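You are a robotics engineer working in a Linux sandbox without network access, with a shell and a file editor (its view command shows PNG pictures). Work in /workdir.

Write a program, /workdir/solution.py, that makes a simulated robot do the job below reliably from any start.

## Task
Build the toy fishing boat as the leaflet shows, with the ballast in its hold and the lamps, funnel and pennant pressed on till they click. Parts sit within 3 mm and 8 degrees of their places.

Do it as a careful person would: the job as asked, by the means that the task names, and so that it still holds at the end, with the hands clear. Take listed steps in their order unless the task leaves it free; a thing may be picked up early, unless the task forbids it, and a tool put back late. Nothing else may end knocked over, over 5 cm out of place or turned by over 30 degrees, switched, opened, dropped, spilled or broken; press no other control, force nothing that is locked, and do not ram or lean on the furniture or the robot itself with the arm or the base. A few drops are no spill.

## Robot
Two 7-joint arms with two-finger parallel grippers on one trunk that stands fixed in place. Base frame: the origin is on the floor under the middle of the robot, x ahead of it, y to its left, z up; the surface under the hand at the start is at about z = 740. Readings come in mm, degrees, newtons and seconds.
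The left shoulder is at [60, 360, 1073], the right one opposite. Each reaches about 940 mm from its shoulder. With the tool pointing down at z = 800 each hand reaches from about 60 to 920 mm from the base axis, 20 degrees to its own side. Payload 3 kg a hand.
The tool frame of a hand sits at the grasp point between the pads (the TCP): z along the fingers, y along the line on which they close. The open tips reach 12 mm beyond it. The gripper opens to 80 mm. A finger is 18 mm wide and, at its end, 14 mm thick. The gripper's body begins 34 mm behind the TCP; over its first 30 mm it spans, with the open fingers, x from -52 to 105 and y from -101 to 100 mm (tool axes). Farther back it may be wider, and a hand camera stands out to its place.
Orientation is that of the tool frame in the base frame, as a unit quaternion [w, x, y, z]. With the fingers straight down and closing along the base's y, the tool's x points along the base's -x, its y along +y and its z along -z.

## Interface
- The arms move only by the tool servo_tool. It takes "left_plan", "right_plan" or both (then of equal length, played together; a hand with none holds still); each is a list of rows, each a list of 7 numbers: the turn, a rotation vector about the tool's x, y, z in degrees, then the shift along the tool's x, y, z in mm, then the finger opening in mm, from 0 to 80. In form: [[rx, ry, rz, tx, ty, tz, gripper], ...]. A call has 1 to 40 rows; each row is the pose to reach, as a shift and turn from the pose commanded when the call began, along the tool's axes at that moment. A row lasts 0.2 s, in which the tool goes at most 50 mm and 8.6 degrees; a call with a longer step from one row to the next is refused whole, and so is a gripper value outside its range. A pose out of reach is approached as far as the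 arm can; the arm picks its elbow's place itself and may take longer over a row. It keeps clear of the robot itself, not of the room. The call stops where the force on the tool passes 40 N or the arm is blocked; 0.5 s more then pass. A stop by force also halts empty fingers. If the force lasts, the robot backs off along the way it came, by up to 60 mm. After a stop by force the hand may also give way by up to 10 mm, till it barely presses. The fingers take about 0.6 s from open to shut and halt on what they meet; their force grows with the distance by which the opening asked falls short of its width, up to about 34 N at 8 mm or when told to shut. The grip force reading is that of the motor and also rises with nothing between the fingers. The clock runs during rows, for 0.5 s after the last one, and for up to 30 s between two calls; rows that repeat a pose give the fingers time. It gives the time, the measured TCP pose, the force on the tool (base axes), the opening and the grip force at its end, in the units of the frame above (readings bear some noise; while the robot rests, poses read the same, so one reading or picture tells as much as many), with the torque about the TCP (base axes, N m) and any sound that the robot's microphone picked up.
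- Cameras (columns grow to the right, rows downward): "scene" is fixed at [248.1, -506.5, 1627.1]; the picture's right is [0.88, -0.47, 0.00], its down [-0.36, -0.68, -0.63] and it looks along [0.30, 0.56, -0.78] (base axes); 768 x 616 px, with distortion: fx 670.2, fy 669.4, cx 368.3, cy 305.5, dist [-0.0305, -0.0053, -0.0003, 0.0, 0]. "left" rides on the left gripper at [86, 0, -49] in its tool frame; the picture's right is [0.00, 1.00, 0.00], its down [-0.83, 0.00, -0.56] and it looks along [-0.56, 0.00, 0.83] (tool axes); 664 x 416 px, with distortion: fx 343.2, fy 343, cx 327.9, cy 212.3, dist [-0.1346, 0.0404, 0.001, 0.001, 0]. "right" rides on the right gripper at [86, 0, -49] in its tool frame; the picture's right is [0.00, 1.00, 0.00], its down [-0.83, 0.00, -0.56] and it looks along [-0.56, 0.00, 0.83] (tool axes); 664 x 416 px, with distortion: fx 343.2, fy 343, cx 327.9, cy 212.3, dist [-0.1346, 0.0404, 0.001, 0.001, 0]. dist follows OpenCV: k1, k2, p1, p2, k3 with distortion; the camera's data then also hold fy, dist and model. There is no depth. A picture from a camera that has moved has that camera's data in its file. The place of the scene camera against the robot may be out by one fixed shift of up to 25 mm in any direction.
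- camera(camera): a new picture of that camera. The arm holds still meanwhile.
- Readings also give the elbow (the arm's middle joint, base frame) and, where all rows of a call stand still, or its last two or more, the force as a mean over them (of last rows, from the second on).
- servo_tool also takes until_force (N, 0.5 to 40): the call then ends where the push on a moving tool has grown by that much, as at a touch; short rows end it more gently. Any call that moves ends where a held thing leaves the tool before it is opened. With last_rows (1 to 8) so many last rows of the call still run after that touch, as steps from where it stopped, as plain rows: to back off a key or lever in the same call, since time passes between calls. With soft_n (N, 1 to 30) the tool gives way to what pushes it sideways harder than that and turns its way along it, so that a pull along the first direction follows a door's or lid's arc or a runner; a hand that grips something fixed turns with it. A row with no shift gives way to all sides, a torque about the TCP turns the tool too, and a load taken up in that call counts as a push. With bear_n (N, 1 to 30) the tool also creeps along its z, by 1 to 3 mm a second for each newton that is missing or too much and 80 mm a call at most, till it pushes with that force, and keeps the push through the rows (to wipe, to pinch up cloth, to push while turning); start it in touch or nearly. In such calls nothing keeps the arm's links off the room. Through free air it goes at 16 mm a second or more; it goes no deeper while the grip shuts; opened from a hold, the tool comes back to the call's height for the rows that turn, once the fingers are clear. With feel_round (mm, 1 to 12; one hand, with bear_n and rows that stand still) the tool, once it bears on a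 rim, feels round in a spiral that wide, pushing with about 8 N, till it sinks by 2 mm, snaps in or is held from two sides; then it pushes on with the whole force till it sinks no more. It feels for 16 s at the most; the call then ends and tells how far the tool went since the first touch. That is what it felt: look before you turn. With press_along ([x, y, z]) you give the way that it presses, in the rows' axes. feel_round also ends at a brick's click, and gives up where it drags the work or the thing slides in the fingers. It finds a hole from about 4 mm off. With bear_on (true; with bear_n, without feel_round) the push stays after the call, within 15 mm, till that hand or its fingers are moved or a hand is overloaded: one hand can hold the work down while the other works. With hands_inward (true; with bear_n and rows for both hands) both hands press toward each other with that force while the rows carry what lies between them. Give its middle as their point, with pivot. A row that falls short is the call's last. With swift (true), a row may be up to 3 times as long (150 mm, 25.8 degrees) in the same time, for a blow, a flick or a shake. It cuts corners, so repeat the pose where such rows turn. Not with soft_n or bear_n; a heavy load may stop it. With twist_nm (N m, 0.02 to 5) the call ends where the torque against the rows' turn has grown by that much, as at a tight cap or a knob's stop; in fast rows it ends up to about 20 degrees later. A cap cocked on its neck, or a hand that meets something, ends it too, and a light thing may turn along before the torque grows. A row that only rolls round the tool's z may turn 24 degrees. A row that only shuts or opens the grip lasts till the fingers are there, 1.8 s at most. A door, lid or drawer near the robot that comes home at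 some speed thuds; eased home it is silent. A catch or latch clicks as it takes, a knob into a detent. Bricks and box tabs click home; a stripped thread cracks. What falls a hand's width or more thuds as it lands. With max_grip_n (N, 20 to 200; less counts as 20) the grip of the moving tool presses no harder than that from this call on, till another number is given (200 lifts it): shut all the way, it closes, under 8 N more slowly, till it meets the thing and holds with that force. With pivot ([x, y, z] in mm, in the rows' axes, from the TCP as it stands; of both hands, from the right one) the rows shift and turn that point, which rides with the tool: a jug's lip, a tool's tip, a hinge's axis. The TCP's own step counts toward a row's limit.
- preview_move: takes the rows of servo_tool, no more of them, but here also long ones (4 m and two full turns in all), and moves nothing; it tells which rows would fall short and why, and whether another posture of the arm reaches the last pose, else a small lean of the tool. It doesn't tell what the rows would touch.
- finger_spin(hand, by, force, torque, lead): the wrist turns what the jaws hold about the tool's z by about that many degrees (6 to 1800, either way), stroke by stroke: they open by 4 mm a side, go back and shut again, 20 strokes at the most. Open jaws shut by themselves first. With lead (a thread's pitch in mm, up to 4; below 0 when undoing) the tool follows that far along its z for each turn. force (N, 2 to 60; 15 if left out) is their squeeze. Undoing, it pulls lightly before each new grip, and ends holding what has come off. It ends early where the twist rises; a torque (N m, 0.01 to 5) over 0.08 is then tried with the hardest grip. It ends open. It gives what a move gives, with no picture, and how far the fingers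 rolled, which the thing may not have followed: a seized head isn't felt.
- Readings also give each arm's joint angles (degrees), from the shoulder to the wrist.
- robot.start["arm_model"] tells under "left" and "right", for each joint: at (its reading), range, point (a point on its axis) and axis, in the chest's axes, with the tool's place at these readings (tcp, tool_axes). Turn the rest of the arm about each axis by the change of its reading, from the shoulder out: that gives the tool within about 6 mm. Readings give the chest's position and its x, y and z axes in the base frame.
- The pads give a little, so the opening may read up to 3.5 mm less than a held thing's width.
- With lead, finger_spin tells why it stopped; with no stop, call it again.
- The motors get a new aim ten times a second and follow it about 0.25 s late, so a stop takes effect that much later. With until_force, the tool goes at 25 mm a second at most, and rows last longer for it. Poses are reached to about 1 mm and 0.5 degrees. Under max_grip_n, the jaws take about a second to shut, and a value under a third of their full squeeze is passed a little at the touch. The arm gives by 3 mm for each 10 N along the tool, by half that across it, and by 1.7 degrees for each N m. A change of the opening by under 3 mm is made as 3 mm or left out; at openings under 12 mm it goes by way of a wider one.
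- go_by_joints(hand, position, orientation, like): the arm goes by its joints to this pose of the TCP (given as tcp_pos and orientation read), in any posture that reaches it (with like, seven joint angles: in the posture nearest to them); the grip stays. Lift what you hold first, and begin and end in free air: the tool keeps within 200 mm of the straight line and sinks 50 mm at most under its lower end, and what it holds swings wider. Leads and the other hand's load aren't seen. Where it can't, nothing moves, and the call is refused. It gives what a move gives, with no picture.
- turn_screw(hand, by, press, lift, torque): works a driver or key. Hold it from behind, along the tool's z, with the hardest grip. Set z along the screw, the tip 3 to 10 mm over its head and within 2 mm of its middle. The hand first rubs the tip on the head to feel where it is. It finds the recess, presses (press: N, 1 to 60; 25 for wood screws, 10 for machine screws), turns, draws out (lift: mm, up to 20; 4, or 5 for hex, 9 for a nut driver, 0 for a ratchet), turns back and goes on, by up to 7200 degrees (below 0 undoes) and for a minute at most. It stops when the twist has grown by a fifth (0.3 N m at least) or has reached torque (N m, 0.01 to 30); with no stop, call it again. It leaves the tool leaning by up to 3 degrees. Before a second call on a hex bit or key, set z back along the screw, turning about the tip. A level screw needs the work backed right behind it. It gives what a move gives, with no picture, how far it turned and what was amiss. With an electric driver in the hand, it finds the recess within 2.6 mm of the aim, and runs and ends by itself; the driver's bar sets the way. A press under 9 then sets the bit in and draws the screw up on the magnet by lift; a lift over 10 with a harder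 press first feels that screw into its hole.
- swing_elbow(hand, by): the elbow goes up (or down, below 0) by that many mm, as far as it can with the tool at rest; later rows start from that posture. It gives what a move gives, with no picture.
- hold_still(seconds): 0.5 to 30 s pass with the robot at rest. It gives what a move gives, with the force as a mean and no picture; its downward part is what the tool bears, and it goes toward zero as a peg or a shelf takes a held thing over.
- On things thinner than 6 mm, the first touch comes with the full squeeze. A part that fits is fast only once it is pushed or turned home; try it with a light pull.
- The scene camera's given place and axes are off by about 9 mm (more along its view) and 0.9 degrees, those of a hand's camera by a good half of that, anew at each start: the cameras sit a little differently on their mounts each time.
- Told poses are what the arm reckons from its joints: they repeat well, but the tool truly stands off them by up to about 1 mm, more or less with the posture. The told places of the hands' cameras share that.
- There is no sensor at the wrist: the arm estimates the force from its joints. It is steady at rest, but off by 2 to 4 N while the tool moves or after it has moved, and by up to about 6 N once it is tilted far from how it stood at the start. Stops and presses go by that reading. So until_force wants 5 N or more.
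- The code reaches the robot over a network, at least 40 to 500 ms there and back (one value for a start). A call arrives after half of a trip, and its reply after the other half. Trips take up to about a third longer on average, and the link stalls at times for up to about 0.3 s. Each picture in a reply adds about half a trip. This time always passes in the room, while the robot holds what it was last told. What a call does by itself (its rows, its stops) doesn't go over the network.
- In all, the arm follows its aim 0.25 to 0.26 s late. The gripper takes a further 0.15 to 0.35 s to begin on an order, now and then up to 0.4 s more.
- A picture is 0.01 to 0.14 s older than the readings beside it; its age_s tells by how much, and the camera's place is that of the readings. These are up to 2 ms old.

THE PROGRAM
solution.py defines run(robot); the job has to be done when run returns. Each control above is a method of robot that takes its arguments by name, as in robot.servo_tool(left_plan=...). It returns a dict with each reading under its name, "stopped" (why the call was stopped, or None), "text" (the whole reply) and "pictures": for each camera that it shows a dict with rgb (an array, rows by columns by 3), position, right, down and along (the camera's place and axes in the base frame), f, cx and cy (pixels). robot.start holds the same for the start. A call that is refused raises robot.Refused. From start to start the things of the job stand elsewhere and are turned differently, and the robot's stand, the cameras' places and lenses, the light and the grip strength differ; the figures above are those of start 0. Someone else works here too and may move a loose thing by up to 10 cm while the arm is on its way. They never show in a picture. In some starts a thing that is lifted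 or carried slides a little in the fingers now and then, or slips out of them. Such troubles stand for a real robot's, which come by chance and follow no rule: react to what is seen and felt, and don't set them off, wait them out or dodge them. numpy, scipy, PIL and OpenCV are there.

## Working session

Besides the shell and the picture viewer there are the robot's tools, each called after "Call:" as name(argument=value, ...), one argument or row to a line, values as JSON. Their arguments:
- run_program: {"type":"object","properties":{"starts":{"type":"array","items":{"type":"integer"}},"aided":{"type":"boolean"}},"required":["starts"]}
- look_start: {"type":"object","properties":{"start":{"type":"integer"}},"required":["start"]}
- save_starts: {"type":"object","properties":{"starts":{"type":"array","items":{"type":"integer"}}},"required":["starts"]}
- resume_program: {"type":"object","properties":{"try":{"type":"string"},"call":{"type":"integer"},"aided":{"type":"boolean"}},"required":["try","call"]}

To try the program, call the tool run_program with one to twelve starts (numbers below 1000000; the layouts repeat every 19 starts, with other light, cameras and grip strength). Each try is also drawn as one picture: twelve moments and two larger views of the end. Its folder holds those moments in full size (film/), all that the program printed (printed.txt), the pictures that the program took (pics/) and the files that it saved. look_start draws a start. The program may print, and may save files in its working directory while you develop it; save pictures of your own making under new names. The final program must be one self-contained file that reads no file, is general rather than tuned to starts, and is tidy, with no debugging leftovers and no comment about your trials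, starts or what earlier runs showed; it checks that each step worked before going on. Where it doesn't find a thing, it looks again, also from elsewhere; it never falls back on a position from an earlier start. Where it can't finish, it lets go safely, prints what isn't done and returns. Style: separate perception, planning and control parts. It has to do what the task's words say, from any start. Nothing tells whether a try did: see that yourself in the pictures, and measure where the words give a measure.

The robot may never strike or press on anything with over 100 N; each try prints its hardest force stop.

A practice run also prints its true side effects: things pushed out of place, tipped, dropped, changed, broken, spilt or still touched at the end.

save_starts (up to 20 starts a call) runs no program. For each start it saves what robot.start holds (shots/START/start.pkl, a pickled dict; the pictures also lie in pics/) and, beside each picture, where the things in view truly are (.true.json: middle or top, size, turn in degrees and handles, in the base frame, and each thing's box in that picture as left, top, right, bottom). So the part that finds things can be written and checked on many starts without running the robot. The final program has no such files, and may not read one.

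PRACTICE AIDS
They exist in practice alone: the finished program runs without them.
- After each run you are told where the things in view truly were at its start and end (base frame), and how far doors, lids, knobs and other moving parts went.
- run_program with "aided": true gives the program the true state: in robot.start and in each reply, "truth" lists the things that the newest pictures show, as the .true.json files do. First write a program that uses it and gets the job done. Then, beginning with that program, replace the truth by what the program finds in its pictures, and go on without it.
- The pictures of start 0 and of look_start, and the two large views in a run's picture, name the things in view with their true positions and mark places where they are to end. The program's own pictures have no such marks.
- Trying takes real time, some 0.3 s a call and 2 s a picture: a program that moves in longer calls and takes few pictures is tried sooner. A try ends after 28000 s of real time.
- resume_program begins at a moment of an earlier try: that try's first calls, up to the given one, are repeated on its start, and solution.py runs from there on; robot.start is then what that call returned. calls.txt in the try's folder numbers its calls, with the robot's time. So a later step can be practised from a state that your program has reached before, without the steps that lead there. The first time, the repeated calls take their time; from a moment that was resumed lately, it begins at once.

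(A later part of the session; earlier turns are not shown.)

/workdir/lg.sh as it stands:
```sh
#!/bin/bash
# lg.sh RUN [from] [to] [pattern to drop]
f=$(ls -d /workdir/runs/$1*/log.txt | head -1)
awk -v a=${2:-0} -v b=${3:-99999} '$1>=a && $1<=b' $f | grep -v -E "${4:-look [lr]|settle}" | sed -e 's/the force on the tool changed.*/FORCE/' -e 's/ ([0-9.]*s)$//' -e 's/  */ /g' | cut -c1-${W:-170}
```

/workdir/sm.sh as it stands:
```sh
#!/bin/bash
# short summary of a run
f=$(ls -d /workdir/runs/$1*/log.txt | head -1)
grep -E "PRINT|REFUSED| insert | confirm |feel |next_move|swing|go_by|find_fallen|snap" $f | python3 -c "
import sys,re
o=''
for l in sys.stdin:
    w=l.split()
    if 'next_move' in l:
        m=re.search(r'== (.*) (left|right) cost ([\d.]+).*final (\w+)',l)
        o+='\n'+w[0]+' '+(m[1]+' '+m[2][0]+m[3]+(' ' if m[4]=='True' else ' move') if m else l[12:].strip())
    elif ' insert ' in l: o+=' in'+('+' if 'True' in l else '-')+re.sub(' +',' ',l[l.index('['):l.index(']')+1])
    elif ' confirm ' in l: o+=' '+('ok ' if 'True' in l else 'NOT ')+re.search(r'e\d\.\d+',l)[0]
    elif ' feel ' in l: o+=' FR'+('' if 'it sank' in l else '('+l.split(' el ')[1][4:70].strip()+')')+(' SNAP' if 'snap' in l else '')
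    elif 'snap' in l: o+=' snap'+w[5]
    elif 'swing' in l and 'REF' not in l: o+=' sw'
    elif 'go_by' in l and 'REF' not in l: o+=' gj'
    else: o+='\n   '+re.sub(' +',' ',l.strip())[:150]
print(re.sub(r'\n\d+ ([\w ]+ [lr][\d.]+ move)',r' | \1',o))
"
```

Call:
run_program(
  starts=[3,4,2],
  aided=true,
)

```text
start 3: the program ran to its end; ended at 1249 s after 471 calls; force stops 0; side effects: none; picture: runs/026_start3/film.png
truly, at the start (base frame, mm): ballast weight middle [526.0, -332.0, 750.0], turned 26.0 degrees; hatch cover middle [702.0, -429.0, 751.0], turned -89.0 degrees; deck house middle [655.0, 260.0, 752.0], turned -139.0 degrees; wheelhouse middle [529.0, 259.0, 753.0], turned -167.0 degrees; wheelhouse roof middle [730.0, 12.0, 744.0], turned -173.0 degrees; net drum middle [743.0, 88.0, 755.0], turned 98.0 degrees; toy lifebuoy middle [453.0, 165.0, 745.0], turned 3.0 degrees; mast middle [730.0, -277.0, 809.0], turned -56.0 degrees; lookout tub middle [512.0, -429.0, 747.0], turned 93.0 degrees; roof lamp middle [445.0, -180.0, 747.0], turned -73.0 degrees; port lamp middle [647.0, -368.0, 747.0], turned 64.0 degrees; starboard lamp middle [887.0, -265.0, 747.0], turned 49.0 degrees; ship funnel middle [493.0, -42.0, 752.0], turned -43.0 degrees; pennant middle [403.0, -53.0, 745.0], turned -32.0 degrees; toy hull middle [610.0, -50.0, 809.0], turned -90.0 degrees; mast block middle [730.0, -277.0, 754.0], turned -56.0 degrees
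truly, at the end (base frame, mm): hatch cover middle [609.0, -118.0, 802.0], turned 90.0 degrees; deck house middle [610.0, -33.0, 809.0], turned -90.0 degrees; wheelhouse middle [610.0, -57.0, 834.0], turned 180.0 degrees; wheelhouse roof middle [610.0, -57.0, 851.0], turned -90.0 degrees; net drum middle [610.0, 49.0, 814.0], turned 90.0 degrees; toy lifebuoy middle [610.0, 99.0, 802.0], turned 92.0 degrees; mast middle [609.0, -175.0, 830.0], turned -113.0 degrees; lookout tub middle [609.0, -175.0, 871.0], turned 26.0 degrees; roof lamp middle [610.0, -56.0, 867.0], turned -76.0 degrees; port lamp middle [652.0, -57.0, 807.0], turned -85.0 degrees; starboard lamp middle [568.0, -56.0, 807.0], turned -43.0 degrees; ship funnel middle [610.0, -8.0, 840.0], turned -101.0 degrees; pennant middle [611.0, -188.0, 898.0], turned -84.0 degrees
starboard lamp: it does not click
The boat is built.
calls 471 pictures 113 clock 1249.4 real 886

start 4: the program ran to its end; ended at 716 s after 284 calls; force stops 0; side effects: none; picture: runs/026_start4/film.png
truly, at the start (base frame, mm): ballast weight middle [703.0, -331.0, 750.0], turned 37.0 degrees; hatch cover middle [566.0, -233.0, 751.0], turned 116.0 degrees; deck house middle [431.0, 295.0, 752.0], turned 41.0 degrees; wheelhouse middle [470.0, 108.0, 753.0], turned 35.0 degrees; wheelhouse roof middle [605.0, 392.0, 744.0], turned -55.0 degrees; net drum middle [751.0, 254.0, 755.0], turned -59.0 degrees; toy lifebuoy middle [800.0, 331.0, 745.0], turned -84.0 degrees; mast middle [779.0, -205.0, 809.0], turned -94.0 degrees; lookout tub middle [797.0, 63.0, 747.0], turned 46.0 degrees; roof lamp middle [350.0, -206.0, 747.0], turned -57.0 degrees; port lamp middle [722.0, 9.0, 747.0], turned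 162.0 degrees; starboard lamp middle [771.0, -264.0, 747.0], turned 16.0 degrees; ship funnel middle [464.0, 16.0, 752.0], turned 168.0 degrees; pennant middle [475.0, -116.0, 745.0], turned -138.0 degrees; toy hull middle [610.0, 50.0, 809.0], turned -90.0 degrees; mast block middle [779.0, -205.0, 754.0], turned -94.0 degrees
truly, at the end (base frame, mm): hatch cover middle [610.0, -18.0, 802.0], turned -90.0 degrees; deck house middle [610.0, 66.0, 809.0], turned -90.0 degrees; wheelhouse middle [470.0, 108.0, 753.0], turned 35.0 degrees; wheelhouse roof middle [605.0, 392.0, 744.0], turned -55.0 degrees; net drum middle [611.0, 149.0, 814.0], turned 90.0 degrees; toy lifebuoy middle [611.0, 199.0, 802.0], turned -88.0 degrees; mast middle [779.0, -205.0, 809.0], turned -94.0 degrees; lookout tub middle [797.0, 63.0, 747.0], turned 46.0 degrees; roof lamp middle [350.0, -206.0, 747.0], turned -57.0 degrees; port lamp middle [652.0, 43.0, 807.0], turned -61.0 degrees; starboard lamp middle [568.0, 43.0, 807.0], turned 96.0 degrees; ship funnel middle [453.0, 11.0, 752.0], turned -106.0 degrees; pennant middle [475.0, -116.0, 745.0], turned -138.0 degrees; toy hull middle [610.0, 49.0, 809.0], turned -90.0 degrees
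lifebuoy: it has slipped out of the fingers
funnel: the right arm fell short
funnel: the right arm fell short
funnel: the right arm fell short
funnel: the right arm fell short
funnel: the right arm fell short
funnel: the right arm fell short
funnel: the right arm fell short
funnel: the right arm fell short
funnel: the right arm fell short
Not done: funnel, wheelhouse, roof, roof lamp, mast, lookout tub, pennant
calls 284 pictures 62 clock 716.4 real 514

start 2: the program ran to its end; ended at 1002 s after 414 calls; force stops 0; side effects: none; picture: runs/026_start2/film.png
truly, at the start (base frame, mm): ballast weight middle [543.0, -239.0, 750.0], turned -86.0 degrees; hatch cover middle [461.0, 56.0, 751.0], turned 71.0 degrees; deck house middle [371.0, 227.0, 752.0], turned -130.0 degrees; wheelhouse middle [615.0, 332.0, 753.0], turned -64.0 degrees; wheelhouse roof middle [694.0, 420.0, 744.0], turned -89.0 degrees; net drum middle [718.0, 221.0, 755.0], turned -64.0 degrees; toy lifebuoy middle [798.0, 337.0, 745.0], turned -75.0 degrees; mast middle [723.0, -178.0, 809.0], turned -103.0 degrees; lookout tub middle [761.0, -269.0, 747.0], turned -169.0 degrees; roof lamp middle [679.0, -249.0, 747.0], turned -138.0 degrees; port lamp middle [464.0, 150.0, 747.0], turned 50.0 degrees; starboard lamp middle [429.0, -15.0, 747.0], turned 126.0 degrees; ship funnel middle [784.0, 25.0, 752.0], turned 11.0 degrees; toy hull middle [610.0, 50.0, 809.0], turned -90.0 degrees; mast block middle [723.0, -178.0, 754.0], turned -103.0 degrees
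truly, at the end (base frame, mm): hatch cover middle [609.0, -13.0, 802.0], turned -90.0 degrees; deck house middle [609.0, 70.0, 809.0], turned -90.0 degrees; wheelhouse middle [609.0, 47.0, 834.0], turned -90.0 degrees; wheelhouse roof middle [609.0, 48.0, 851.0], turned -90.0 degrees; mast middle [608.0, -71.0, 830.0], turned -128.0 degrees; lookout tub middle [608.0, -71.0, 871.0], turned 89.0 degrees; roof lamp middle [609.0, 47.0, 867.0], turned 123.0 degrees; port lamp middle [651.0, 47.0, 807.0], turned -41.0 degrees; starboard lamp middle [567.0, 48.0, 807.0], turned 95.0 degrees; ship funnel middle [609.0, 95.0, 840.0], turned 65.0 degrees; pennant middle [608.0, -84.0, 898.0], turned -91.0 degrees
The boat is built.
calls 414 pictures 104 clock 1002.4 real 747
```

```bash
cd /workdir; ./sm.sh 026_start3; ./sm.sh 026_start4 | head -16;  ./sm.sh 026_start2
```

```text
 sw
34 ballast r5.4  in+[0.8 0.41 0.23] ok e0.79 | starboard lamp r21.0 move | starboard lamp l11.8 move sw sw sw
85 starboard lamp r0.3  in+[0.23 0.24 2.1 ]
   108 319.1 PRINT starboard lamp: it does not click
   116 338.4 find_fallen starboard lamp True [ 553.4 -329.38 740.01] up [-0. 0. 1.] ERR [-0.59 -0.38 -0.09] tilt 0/0 yaw 123.0/-0 (0.6s)
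116 starboard lamp r1.4  in+[-0.53 0.22 0.88] snap25 | port lamp r12.0 move | port lamp r8.4 move
157 port lamp r2.7  gj in+[ 0.42 -0.1 1.52] snap18
176 hatch cover r0.0  sw FR in+[-0.5 -1.96 -0.24] ok e0.80
194 net drum l2.6  sw gj in+[ 0.76 0.29 -0.5 ] ok e0.74
214 lifebuoy r0.9  sw in+[ 0.04 0.18 -0.58] ok e0.86
233 deck house l2.5  sw in+[ 0.33 -0.06 -0.4 ] ok e0.97 | funnel l7.3 move sw | funnel l4.0 move
278 funnel r0.1  gj in+[0.54 0.02 1.49] snap18
298 wheelhouse l2.2  in+[ 0.37 -0.1 -0.06] ok e0.91
317 roof l3.1  sw in+[ 0.29 -0.07 0.07] ok e0.97 | roof lamp r7.3 move
348 roof lamp r2.7  gj FR in+[ 1.05 -1.71 1.8 ] snap25
368 mast r0.0  FR(the right tool went since the first touch: [-1.6, -0.8, -1.1]) in-[ 0.27 -0.72 25.14] FR(the right tool went since the first touch: [1.4, 1.4, 0.0]) in-[ 0.82 3.12 26.1 ] in+[ 0.44 -0.79 -2.06] ok e0.86
392 lookout tub r1.3  in-[-0.18 -0.45 25.65] in-[ 0.5 0.05 25.16] in-[ 0.11 -1.12 25.76] in-[ 0.75 0.11 25.39] in-[-1.06 -0.09 25.61] in-[ 0.94 -0.33 25.67] in-[-0.04 -1.6 25.4 ] in+[ 0.01 1.15 -1.76] ok e0.79 | pennant l11.2 move sw
445 pennant r1.4  sw
452 pennant r1.4  in+[0.29 0.73 2.07] snap18
   471 1249.4 PRINT The boat is built.
   471 1249.4 PRINT calls 471 pictures 113 clock 1249.4 real 886
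 sw sw
35 ballast r5.0  in+[-0.57 0.63 0.82] ok e0.92 | starboard lamp r10.4 move sw | starboard lamp r6.6 move
78 starboard lamp r1.8  sw in+[0.37 0.1 1.92] snap32 | port lamp r13.5 move sw sw | port lamp r6.3 move gj
131 port lamp r1.8  sw gj in+[0.06 0.47 1.46] snap18
149 hatch cover r1.1  FR(the right tool went since the first touch: [-2.0, 0.4, -3.5]) FR in+[-3.39 0.39 0.46] ok e0.95
168 net drum l1.3  gj in+[0.28 0.1 0.15] ok e0.80
188 lifebuoy l0.0  sw gj
   203 541.9 PRINT lifebuoy: it has slipped out of the fingers NOT e0.07
   211 560.6 find_fallen lifebuoy True [800.33 330.78 740.02] up [0. 0. 1.] ERR [ 0.33 -0.22 0.02] tilt 0/0 yaw -104.0/74 (0.2s)
211 lifebuoy l0.0  in+[-0.04 0.01 -0.31] ok e0.86
226 deck house r5.2  sw in+[0.05 0.21 0.16] ok e1.00 | funnel r8.9 move sw sw sw
   266 685.9 PRINT funnel: the right arm fell short sw
   268 690.8 PRINT funnel: the right arm fell short sw
   270 694.2 PRINT funnel: the right arm fell short sw
   272 697.2 PRINT funnel: the right arm fell short sw
   274 700.0 PRINT funnel: the right arm fell short sw
 sw sw
35 ballast r5.5  in+[ 0.07 -0.17 0.18] ok e0.50 | starboard lamp r8.9 move
64 starboard lamp r1.3  in+[0.36 0.12 0.02] snap18 | port lamp l11.8 move sw sw | port lamp l7.3 move
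112 port lamp l1.8  FR in+[0.13 0.2 2.23] snap25
130 hatch cover r0.1  in+[-0.06 -0.07 1.02] ok e0.70
149 net drum l1.3  gj in+[ 0.42 -0.3 -0.57] ok e0.65
169 lifebuoy l0.0  in+[ 0.26 -0.47 -1.03] ok e0.87
184 deck house r2.7  sw in+[ 0.63 -0.57 -0.93] ok e1.00 sw
   225 543.2 find_fallen funnel True [765.93 21.36 751.98] up [ 1. -0. -0.] ERR [ 0.55 0.18 -0.02] tilt 90/90 yaw 11.0/-5 (15.5s) | funnel l9.7 move | funnel l5.6 move
250 funnel l1.6 
252 funnel l1.6  in+[-0.39 -0.38 1.09] snap18
267 wheelhouse l1.4  sw FR(the left tool went since the first touch: [-1.7, 3.5, -0.1]) in+[-1.33 3.81 -0.13] ok e0.59
286 roof l0.0  in+[ 0.21 -0.45 -0.91] ok e0.97 | roof lamp r6.5 move
319 roof lamp r1.1  FR in+[-1.5 -1.16 2.68] snap25
337 mast r0.0  sw in+[ 0.14 0.74 -2. ] ok e0.72
354 lookout tub r0.0  gj in+[ 0.63 0.53 -1.87] ok e0.80 | pennant r10.9 move
387 pennant r1.4  in+[0.72 0.67 1.95] snap18 gj
   414 1002.4 PRINT The boat is built.
   414 1002.4 PRINT calls 414 pictures 104 clock 1002.4 real 747
```

```bash
cd /workdir && W=190 ./lg.sh 026_start3 93 108 | cut -c1-175 | grep -v route; echo; W=190 ./lg.sh 026_start3 460 471 | grep -v route | cut -c1-190
```

```text
 93 283.7 servo r 14 7.0 [445.7, 55.6, 755.3] F [-0.6, -0.4, 0.0] w 27.9 q [ 29 37 16 120 -23 25 -164] el -216
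 94 285.3 servo r 2 [445.7, 55.6, 755.3] F [-0.5, 0.0, -0.2] w 13.3 q [ 29 37 16 120 -23 26 -165] el -216
 95 287.1 servo r 5 [446.2, 55.8, 775.9] F [0.6, 1.0, -1.0] w 13.3 q [ 28 34 18 121 -22 27 -166] el -224
 96 291.1 servo r 15 [567.5, -57.2, 843.7] F [-1.0, 0.2, -1.0] w 13.3 q [ 19 27 12 118 -10 35 -157] el -275
 97 291.1 find_in_hand starboard lamp e0.83 c0.91 change [ 2.27 -0.08 0.03] [ 0. 10.61 -0.04] ERR [-1.29 -0.06 -0.08] tilt 0/11 yaw 161.0/149
 97 291.1 track_boat True [609.58 -50. 797. ] -89.96 
 98 293.1 servo r 3 [568.2, -56.6, 826.9] F [-0.2, 0.5, 0.4] w 13.3 q [ 18 33 12 109 -5 49 -162] el -266
 99 293.1 find_in_hand starboard lamp e0.70 c0.83 change [ 1.84 -0.11 0.42] [ 0. 10.96 -0.02] ERR [-2.29 -0.57 -1.24] tilt 10/0 yaw 162.0/150
 99 293.1 track_boat True [609.49 -49.9 796.87] -89.94 
 100 297.1 servo r 15 7.0 [570.3, -55.7, 815.0] F [0.0, 1.0, -0.7] w 13.3 q [ 18 35 12 108 -6 49 -162] el -264 stopped in row 13 (right hand): FORCE
 100 297.1 insert starboard lamp True [0.23 0.24 2.1 ]
 101 299.5 servo r 22 18 [570.3, -55.6, 814.7] F [-0.2, 0.6, -0.6] w 13.3 q [ 18 35 12 108 -6 49 -162] el -264 stopped in row 8 (right hand): FORCE
 102 303.2 servo r 22 25 [571.0, -55.4, 811.6] F [-1.4, 0.9, 3.3] w 12.9 q [ 18 36 13 108 -6 48 -162] el -265 stopped in row 14 (right hand): FORCE
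 103 306.2 servo r 22 32 [571.1, -55.5, 811.5] F [-0.8, 1.1, 4.4] w 12.9 q [ 18 36 13 108 -6 48 -161] el -265 stopped in row 11 (right hand): FORCE
 104 308.1 servo r 5 [570.7, -56.1, 824.7] F [0.3, 2.1, 0.3] w 12.9 q [ 18 34 13 108 -6 50 -162] el -268
 105 311.6 servo r 13 [557.5, -331.3, 775.3] F [-0.9, 0.5, -0.7] w 12.9 q [ -1 28 3 130 8 32 -156] el -360
 106 315.3 servo r 14 5 [557.1, -331.2, 753.6] F [-0.4, 0.7, -0.5] w 12.9 q [ -2 31 4 128 8 30 -156] el -361 stopped in row 14 (right hand): FORCE
 107 316.9 servo r 2 [557.1, -331.2, 753.6] F [-0.3, 0.6, -0.5] w 27.0 q [ -2 31 4 128 8 30 -156] el -361
 108 319.1 servo r 7 [566.8, -337.1, 807.8] F [-0.2, 0.4, -0.7] w 27.0 q [ -2 24 4 128 7 37 -155] el -363
 108 319.1 PRINT starboard lamp: it does not click

 460 1225.4 servo r 24 [515.5, -121.6, 928.1] F [-1.0, 2.5, 0.6] w 13.6 q [ -4 8 34 133 -23 42 -72] el -322
 461 1227.2 servo r 5 [610.2, -175.6, 927.8] F [-1.5, 2.1, -1.5] w 13.6 q [ -9 18 31 121 -29 45 -79] el -345
 462 1227.2 find_in_hand pennant e0.57 c0.81 change [-0.53 -0.04 -0. ] [ 0. -0.01 -0.79] ERR [-1.25 -0.18 -0.52] tilt 1/1 yaw -86.0/-89
 462 1227.2 track_boat True [609.8 -50.6 797.02] -90.45 
 462 1227.2 track_mast True [124.01 -0.02 -28.01 -0.45 0.56 -0. ] e0.69 ERR [-0.72 -1.22 0. ] tilt 0/1 yaw -116.0/-90 
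 463 1229.4 servo r 3 [611.2, -174.8, 911.7] F [-1.5, 1.3, 0.8] w 13.6 q [ -8 20 30 120 -30 44 -76] el -345
 464 1229.4 find_in_hand pennant e0.56 c0.79 change [-0.18 -0.09 0. ] [ 0. -0.01 -0.48] ERR [-1.34 -0.51 -0.51] tilt 1/1 yaw -88.0/-91
 464 1229.4 track_boat True [609.85 -50.42 797.02] -90.50 
 464 1229.4 track_mast True [124.01 -0. -28.01 -0.41 0.72 -0. ] e0.71 ERR [-0.8 -1.19 0. ] tilt 0/1 yaw -116.0/-90 
 465 1234.0 servo r 17 7.0 [610.3, -174.9, 896.6] F [-0.2, 2.0, 2.2] w 13.6 q [ -8 22 29 120 -32 43 -76] el -345 stopped in row 15 (right hand): FORCE
 465 1234.0 insert pennant True [0.29 0.73 2.07]
 466 1237.5 servo r 22 18 [610.7, -174.6, 892.9] F [-2.0, 2.0, -0.4] w 13.6 q [ -7 22 28 120 -32 42 -75] el -344 heard: snap stopped in row 13 (right hand): FORCE
 467 1239.1 servo r 2 [610.0, -174.2, 892.9] F [-1.5, 1.9, -0.1] w 28.6 q [ -8 22 29 120 -32 43 -76] el -344
 468 1241.5 servo r 8 [604.5, -165.6, 947.4] F [-1.6, 2.1, 0.6] w 28.6 q [ -9 16 32 120 -26 48 -80] el -340
 469 1241.5 track_boat True [609.37 -50.77 797.06] -90.27 
 469 1241.5 track_mast True [124.02 -0.01 -28. 0.12 0.25 -0.47] e0.52 ERR [-0.35 -0.06 0.06] tilt 0/0 yaw -113.0/-91 ERR [-2.66 -0.7 -1.5 ] tilt 0/0 yaw -84.0/-91
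 470 1247.8 servo r 24 [448.7, -388.2, 1179.8] F [0.3, 2.9, -0.4] w 28.6 q [-28 -34 19 133 10 78 -32] el -284
 471 1249.4 servo r 4 [419.2, -430.1, 1179.9] F [0.3, 1.3, 0.2] w 28.6 q [-34 -37 18 136 11 80 -22] el -266
 471 1249.4 PRINT The boat is built.
 471 1249.4 PRINT calls 471 pictures 113 clock 1249.4 real 886
```

```bash
cd /workdir && W=190 ./lg.sh 026_start4 247 270 | cut -c1-175
```

```text
 247 644.0 confirm deck house True e1.00 off [-0.07 0.2 0.74 0.17 0.38 -0.04] ERR [1.04 0.52 0.1 ] tilt 0/0 yaw -90.0/-90
 247 644.0 route right to [394.1 31.6 836.9] y168 t40 rows 42 top 1180 
 247 644.0 route right to [ 555. -303.5 789.1] y90 t-34 rows 21 top 789 AWKWARD
 247 644.0 route right to [ 565.9 -281.6 866.7] y60 t12 rows 22 top 1180 
 247 644.0 route right to [611. 91.5 885.1] y60 t12 rows 20 top 905 
 247 644.0 next_move == funnel right cost 8.9 w24 [460.1 17.5 756.5] y168 t40 > [ 555. -303.5 769.1] y90 t-34 final False
 247 644.0 route right to [394.1 31.6 836.9] y168 t40 rows 19 top 872 
 248 652.2 servo r 20 [393.4, 30.4, 837.1] F [3.0, -1.6, 0.2] w 38.5 q [ 66 19 -11 135 -76 34 -43] el -201
 249 652.2 recognise funnel True [484.14 13.4 751.9 ] ERR [ 1.55 1.33 -0.09] tilt 90/90 yaw 168.0/-8
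 250 653.9 servo r 4 [437.8, 21.2, 783.3] F [1.1, -1.1, 0.8] w 38.5 q [ 63 30 -13 128 -84 29 -38] el -166
 251 653.9 recognise funnel True [483.7 13.39 751.93] ERR [ 1.1 1.29 -0.05] tilt 90/90 yaw 168.0/-4
 252 657.4 servo r 13 7.0 [459.9, 17.8, 756.9] F [1.9, -0.3, 0.4] w 38.5 q [ 61 35 -14 124 -87 27 -36] el -152
 253 658.8 servo r 2 [459.9, 17.9, 757.0] F [1.6, -0.2, 0.9] w 23.4 q [ 61 35 -14 124 -87 27 -36] el -152
 254 660.4 servo r 5 [460.1, 17.0, 777.0] F [1.6, -0.4, -0.1] w 23.4 q [ 61 32 -14 126 -85 28 -38] el -164
 254 660.4 route right to [ 555. -303.6 789. ] y90 t-34 rows 21 top 789 AWKWARD
 255 664.5 servo r 11 [502.5, -128.2, 789.6] F [2.3, -3.2, 0.6] w 23.4 q [ 16 29 3 125 -134 -3 20] el -291
 255 664.5 route right to [ 555. -303.6 789. ] y90 t-34 rows 12 top 789 AWKWARD
 256 667.2 servo r 7 [530.9, -224.6, 789.9] F [0.6, -3.0, 0.9] w 23.4 q [ -12 38 12 116 -134 -23 26] el -396
 257 668.4 swing r 0 [530.1, -224.3, 789.9] F [0.7, -2.9, 1.0] w 23.4 q [ -3 37 1 120 -119 -27 12] el -371 right hand out of reach, approached as far as the arm can: row 1
 257 668.4 route right to [ 555. -303.6 789. ] y90 t-34 rows 6 top 789 AWKWARD
 258 670.5 servo r 7 [544.3, -273.5, 789.8] F [1.1, -2.1, 0.0] w 23.4 q [ -30 49 29 104 -164 -33 59] el -468 right hand out of reach, approached as far as the arm can: row 4 (
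 259 672.3 servo r 5 [543.8, -272.3, 803.9] F [1.6, -1.0, 0.1] w 23.4 q [ -30 47 29 105 -163 -33 59] el -466
 260 673.2 swing r 0 [543.7, -272.3, 803.9] F [1.4, -1.0, 0.1] w 23.4 q [ -30 47 29 105 -163 -33 58] el -466 right hand out of reach, approached as far as the arm can: row 1
 260 673.2 route right to [460.4 18.3 776.6] y168 t40 rows 19 top 803 AWKWARD
 261 676.5 servo r 10 [502.5, -127.4, 805.1] F [1.4, -1.3, 1.9] w 23.4 q [ 24 28 -4 124 -140 -7 29] el -275
 261 676.5 route right to [460.4 18.3 776.6] y168 t40 rows 10 top 805 AWKWARD
 262 679.1 servo r 6 [479.4, -47.3, 805.1] F [1.9, -0.3, -0.3] w 23.4 q [ 86 43 -53 121 -123 -12 22] el -115
 263 680.0 swing r 0 [479.5, -47.6, 805.1] F [2.0, -0.4, -0.4] w 23.4 q [ 86 43 -53 121 -123 -12 22] el -115 right hand out of reach, approached as far as the arm can: row 1
 263 680.0 route right to [460.4 18.3 776.6] y168 t40 rows 5 top 805 AWKWARD
 264 682.6 servo r 6 [459.9, 18.4, 777.6] F [2.0, -2.7, 3.8] w 13.3 q [ 105 74 -68 103 -127 -29 38] el -37
 265 684.0 servo r 2 [459.7, 18.4, 777.5] F [2.4, -1.9, -0.2] w 28.0 q [ 105 74 -68 103 -127 -29 38] el -37
 266 685.9 servo r 6 [459.3, 18.3, 818.1] F [1.6, -2.9, 1.7] w 28.0 q [ 107 71 -71 105 -129 -32 37] el -43
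 266 685.9 PRINT funnel: the right arm fell short
 267 687.4 swing r 0 [460.0, 18.0, 817.8] F [1.8, -3.8, 1.4] w 28.0 q [ 100 61 -56 100 -163 -27 65] el -54 right hand out of reach, approached as far as the arm can: row 1
 267 687.4 route right to [ 420. -430. 1180.] y-0 t0 rows 47 top 1180 AWKWARD
 268 690.8 servo r 24 [459.3, 17.6, 910.6] F [2.6, 0.0, 1.6] w 28.0 q [ 105 53 -64 103 -164 -33 60] el -76 right hand out of reach, approached as far as the arm can: row 4 (ro
 268 690.8 PRINT funnel: the right arm fell short
 269 691.7 swing r 0 [459.4, 17.7, 910.6] F [2.8, 0.3, 1.1] w 28.0 q [ 105 53 -64 102 -164 -33 60] el -76 right hand out of reach, approached as far as the arm can: row 1
 269 691.7 route right to [ 420. -430. 1180.] y-0 t0 rows 43 top 1180 AWKWARD
 270 694.2 servo r 22 [458.2, 16.4, 921.9] F [2.4, 0.2, 0.8] w 28.0 q [ 106 51 -65 103 -165 -33 59] el -81 right hand out of reach, approached as far as the arm can: row 1 (ro
 270 694.2 PRINT funnel: the right arm fell short
```

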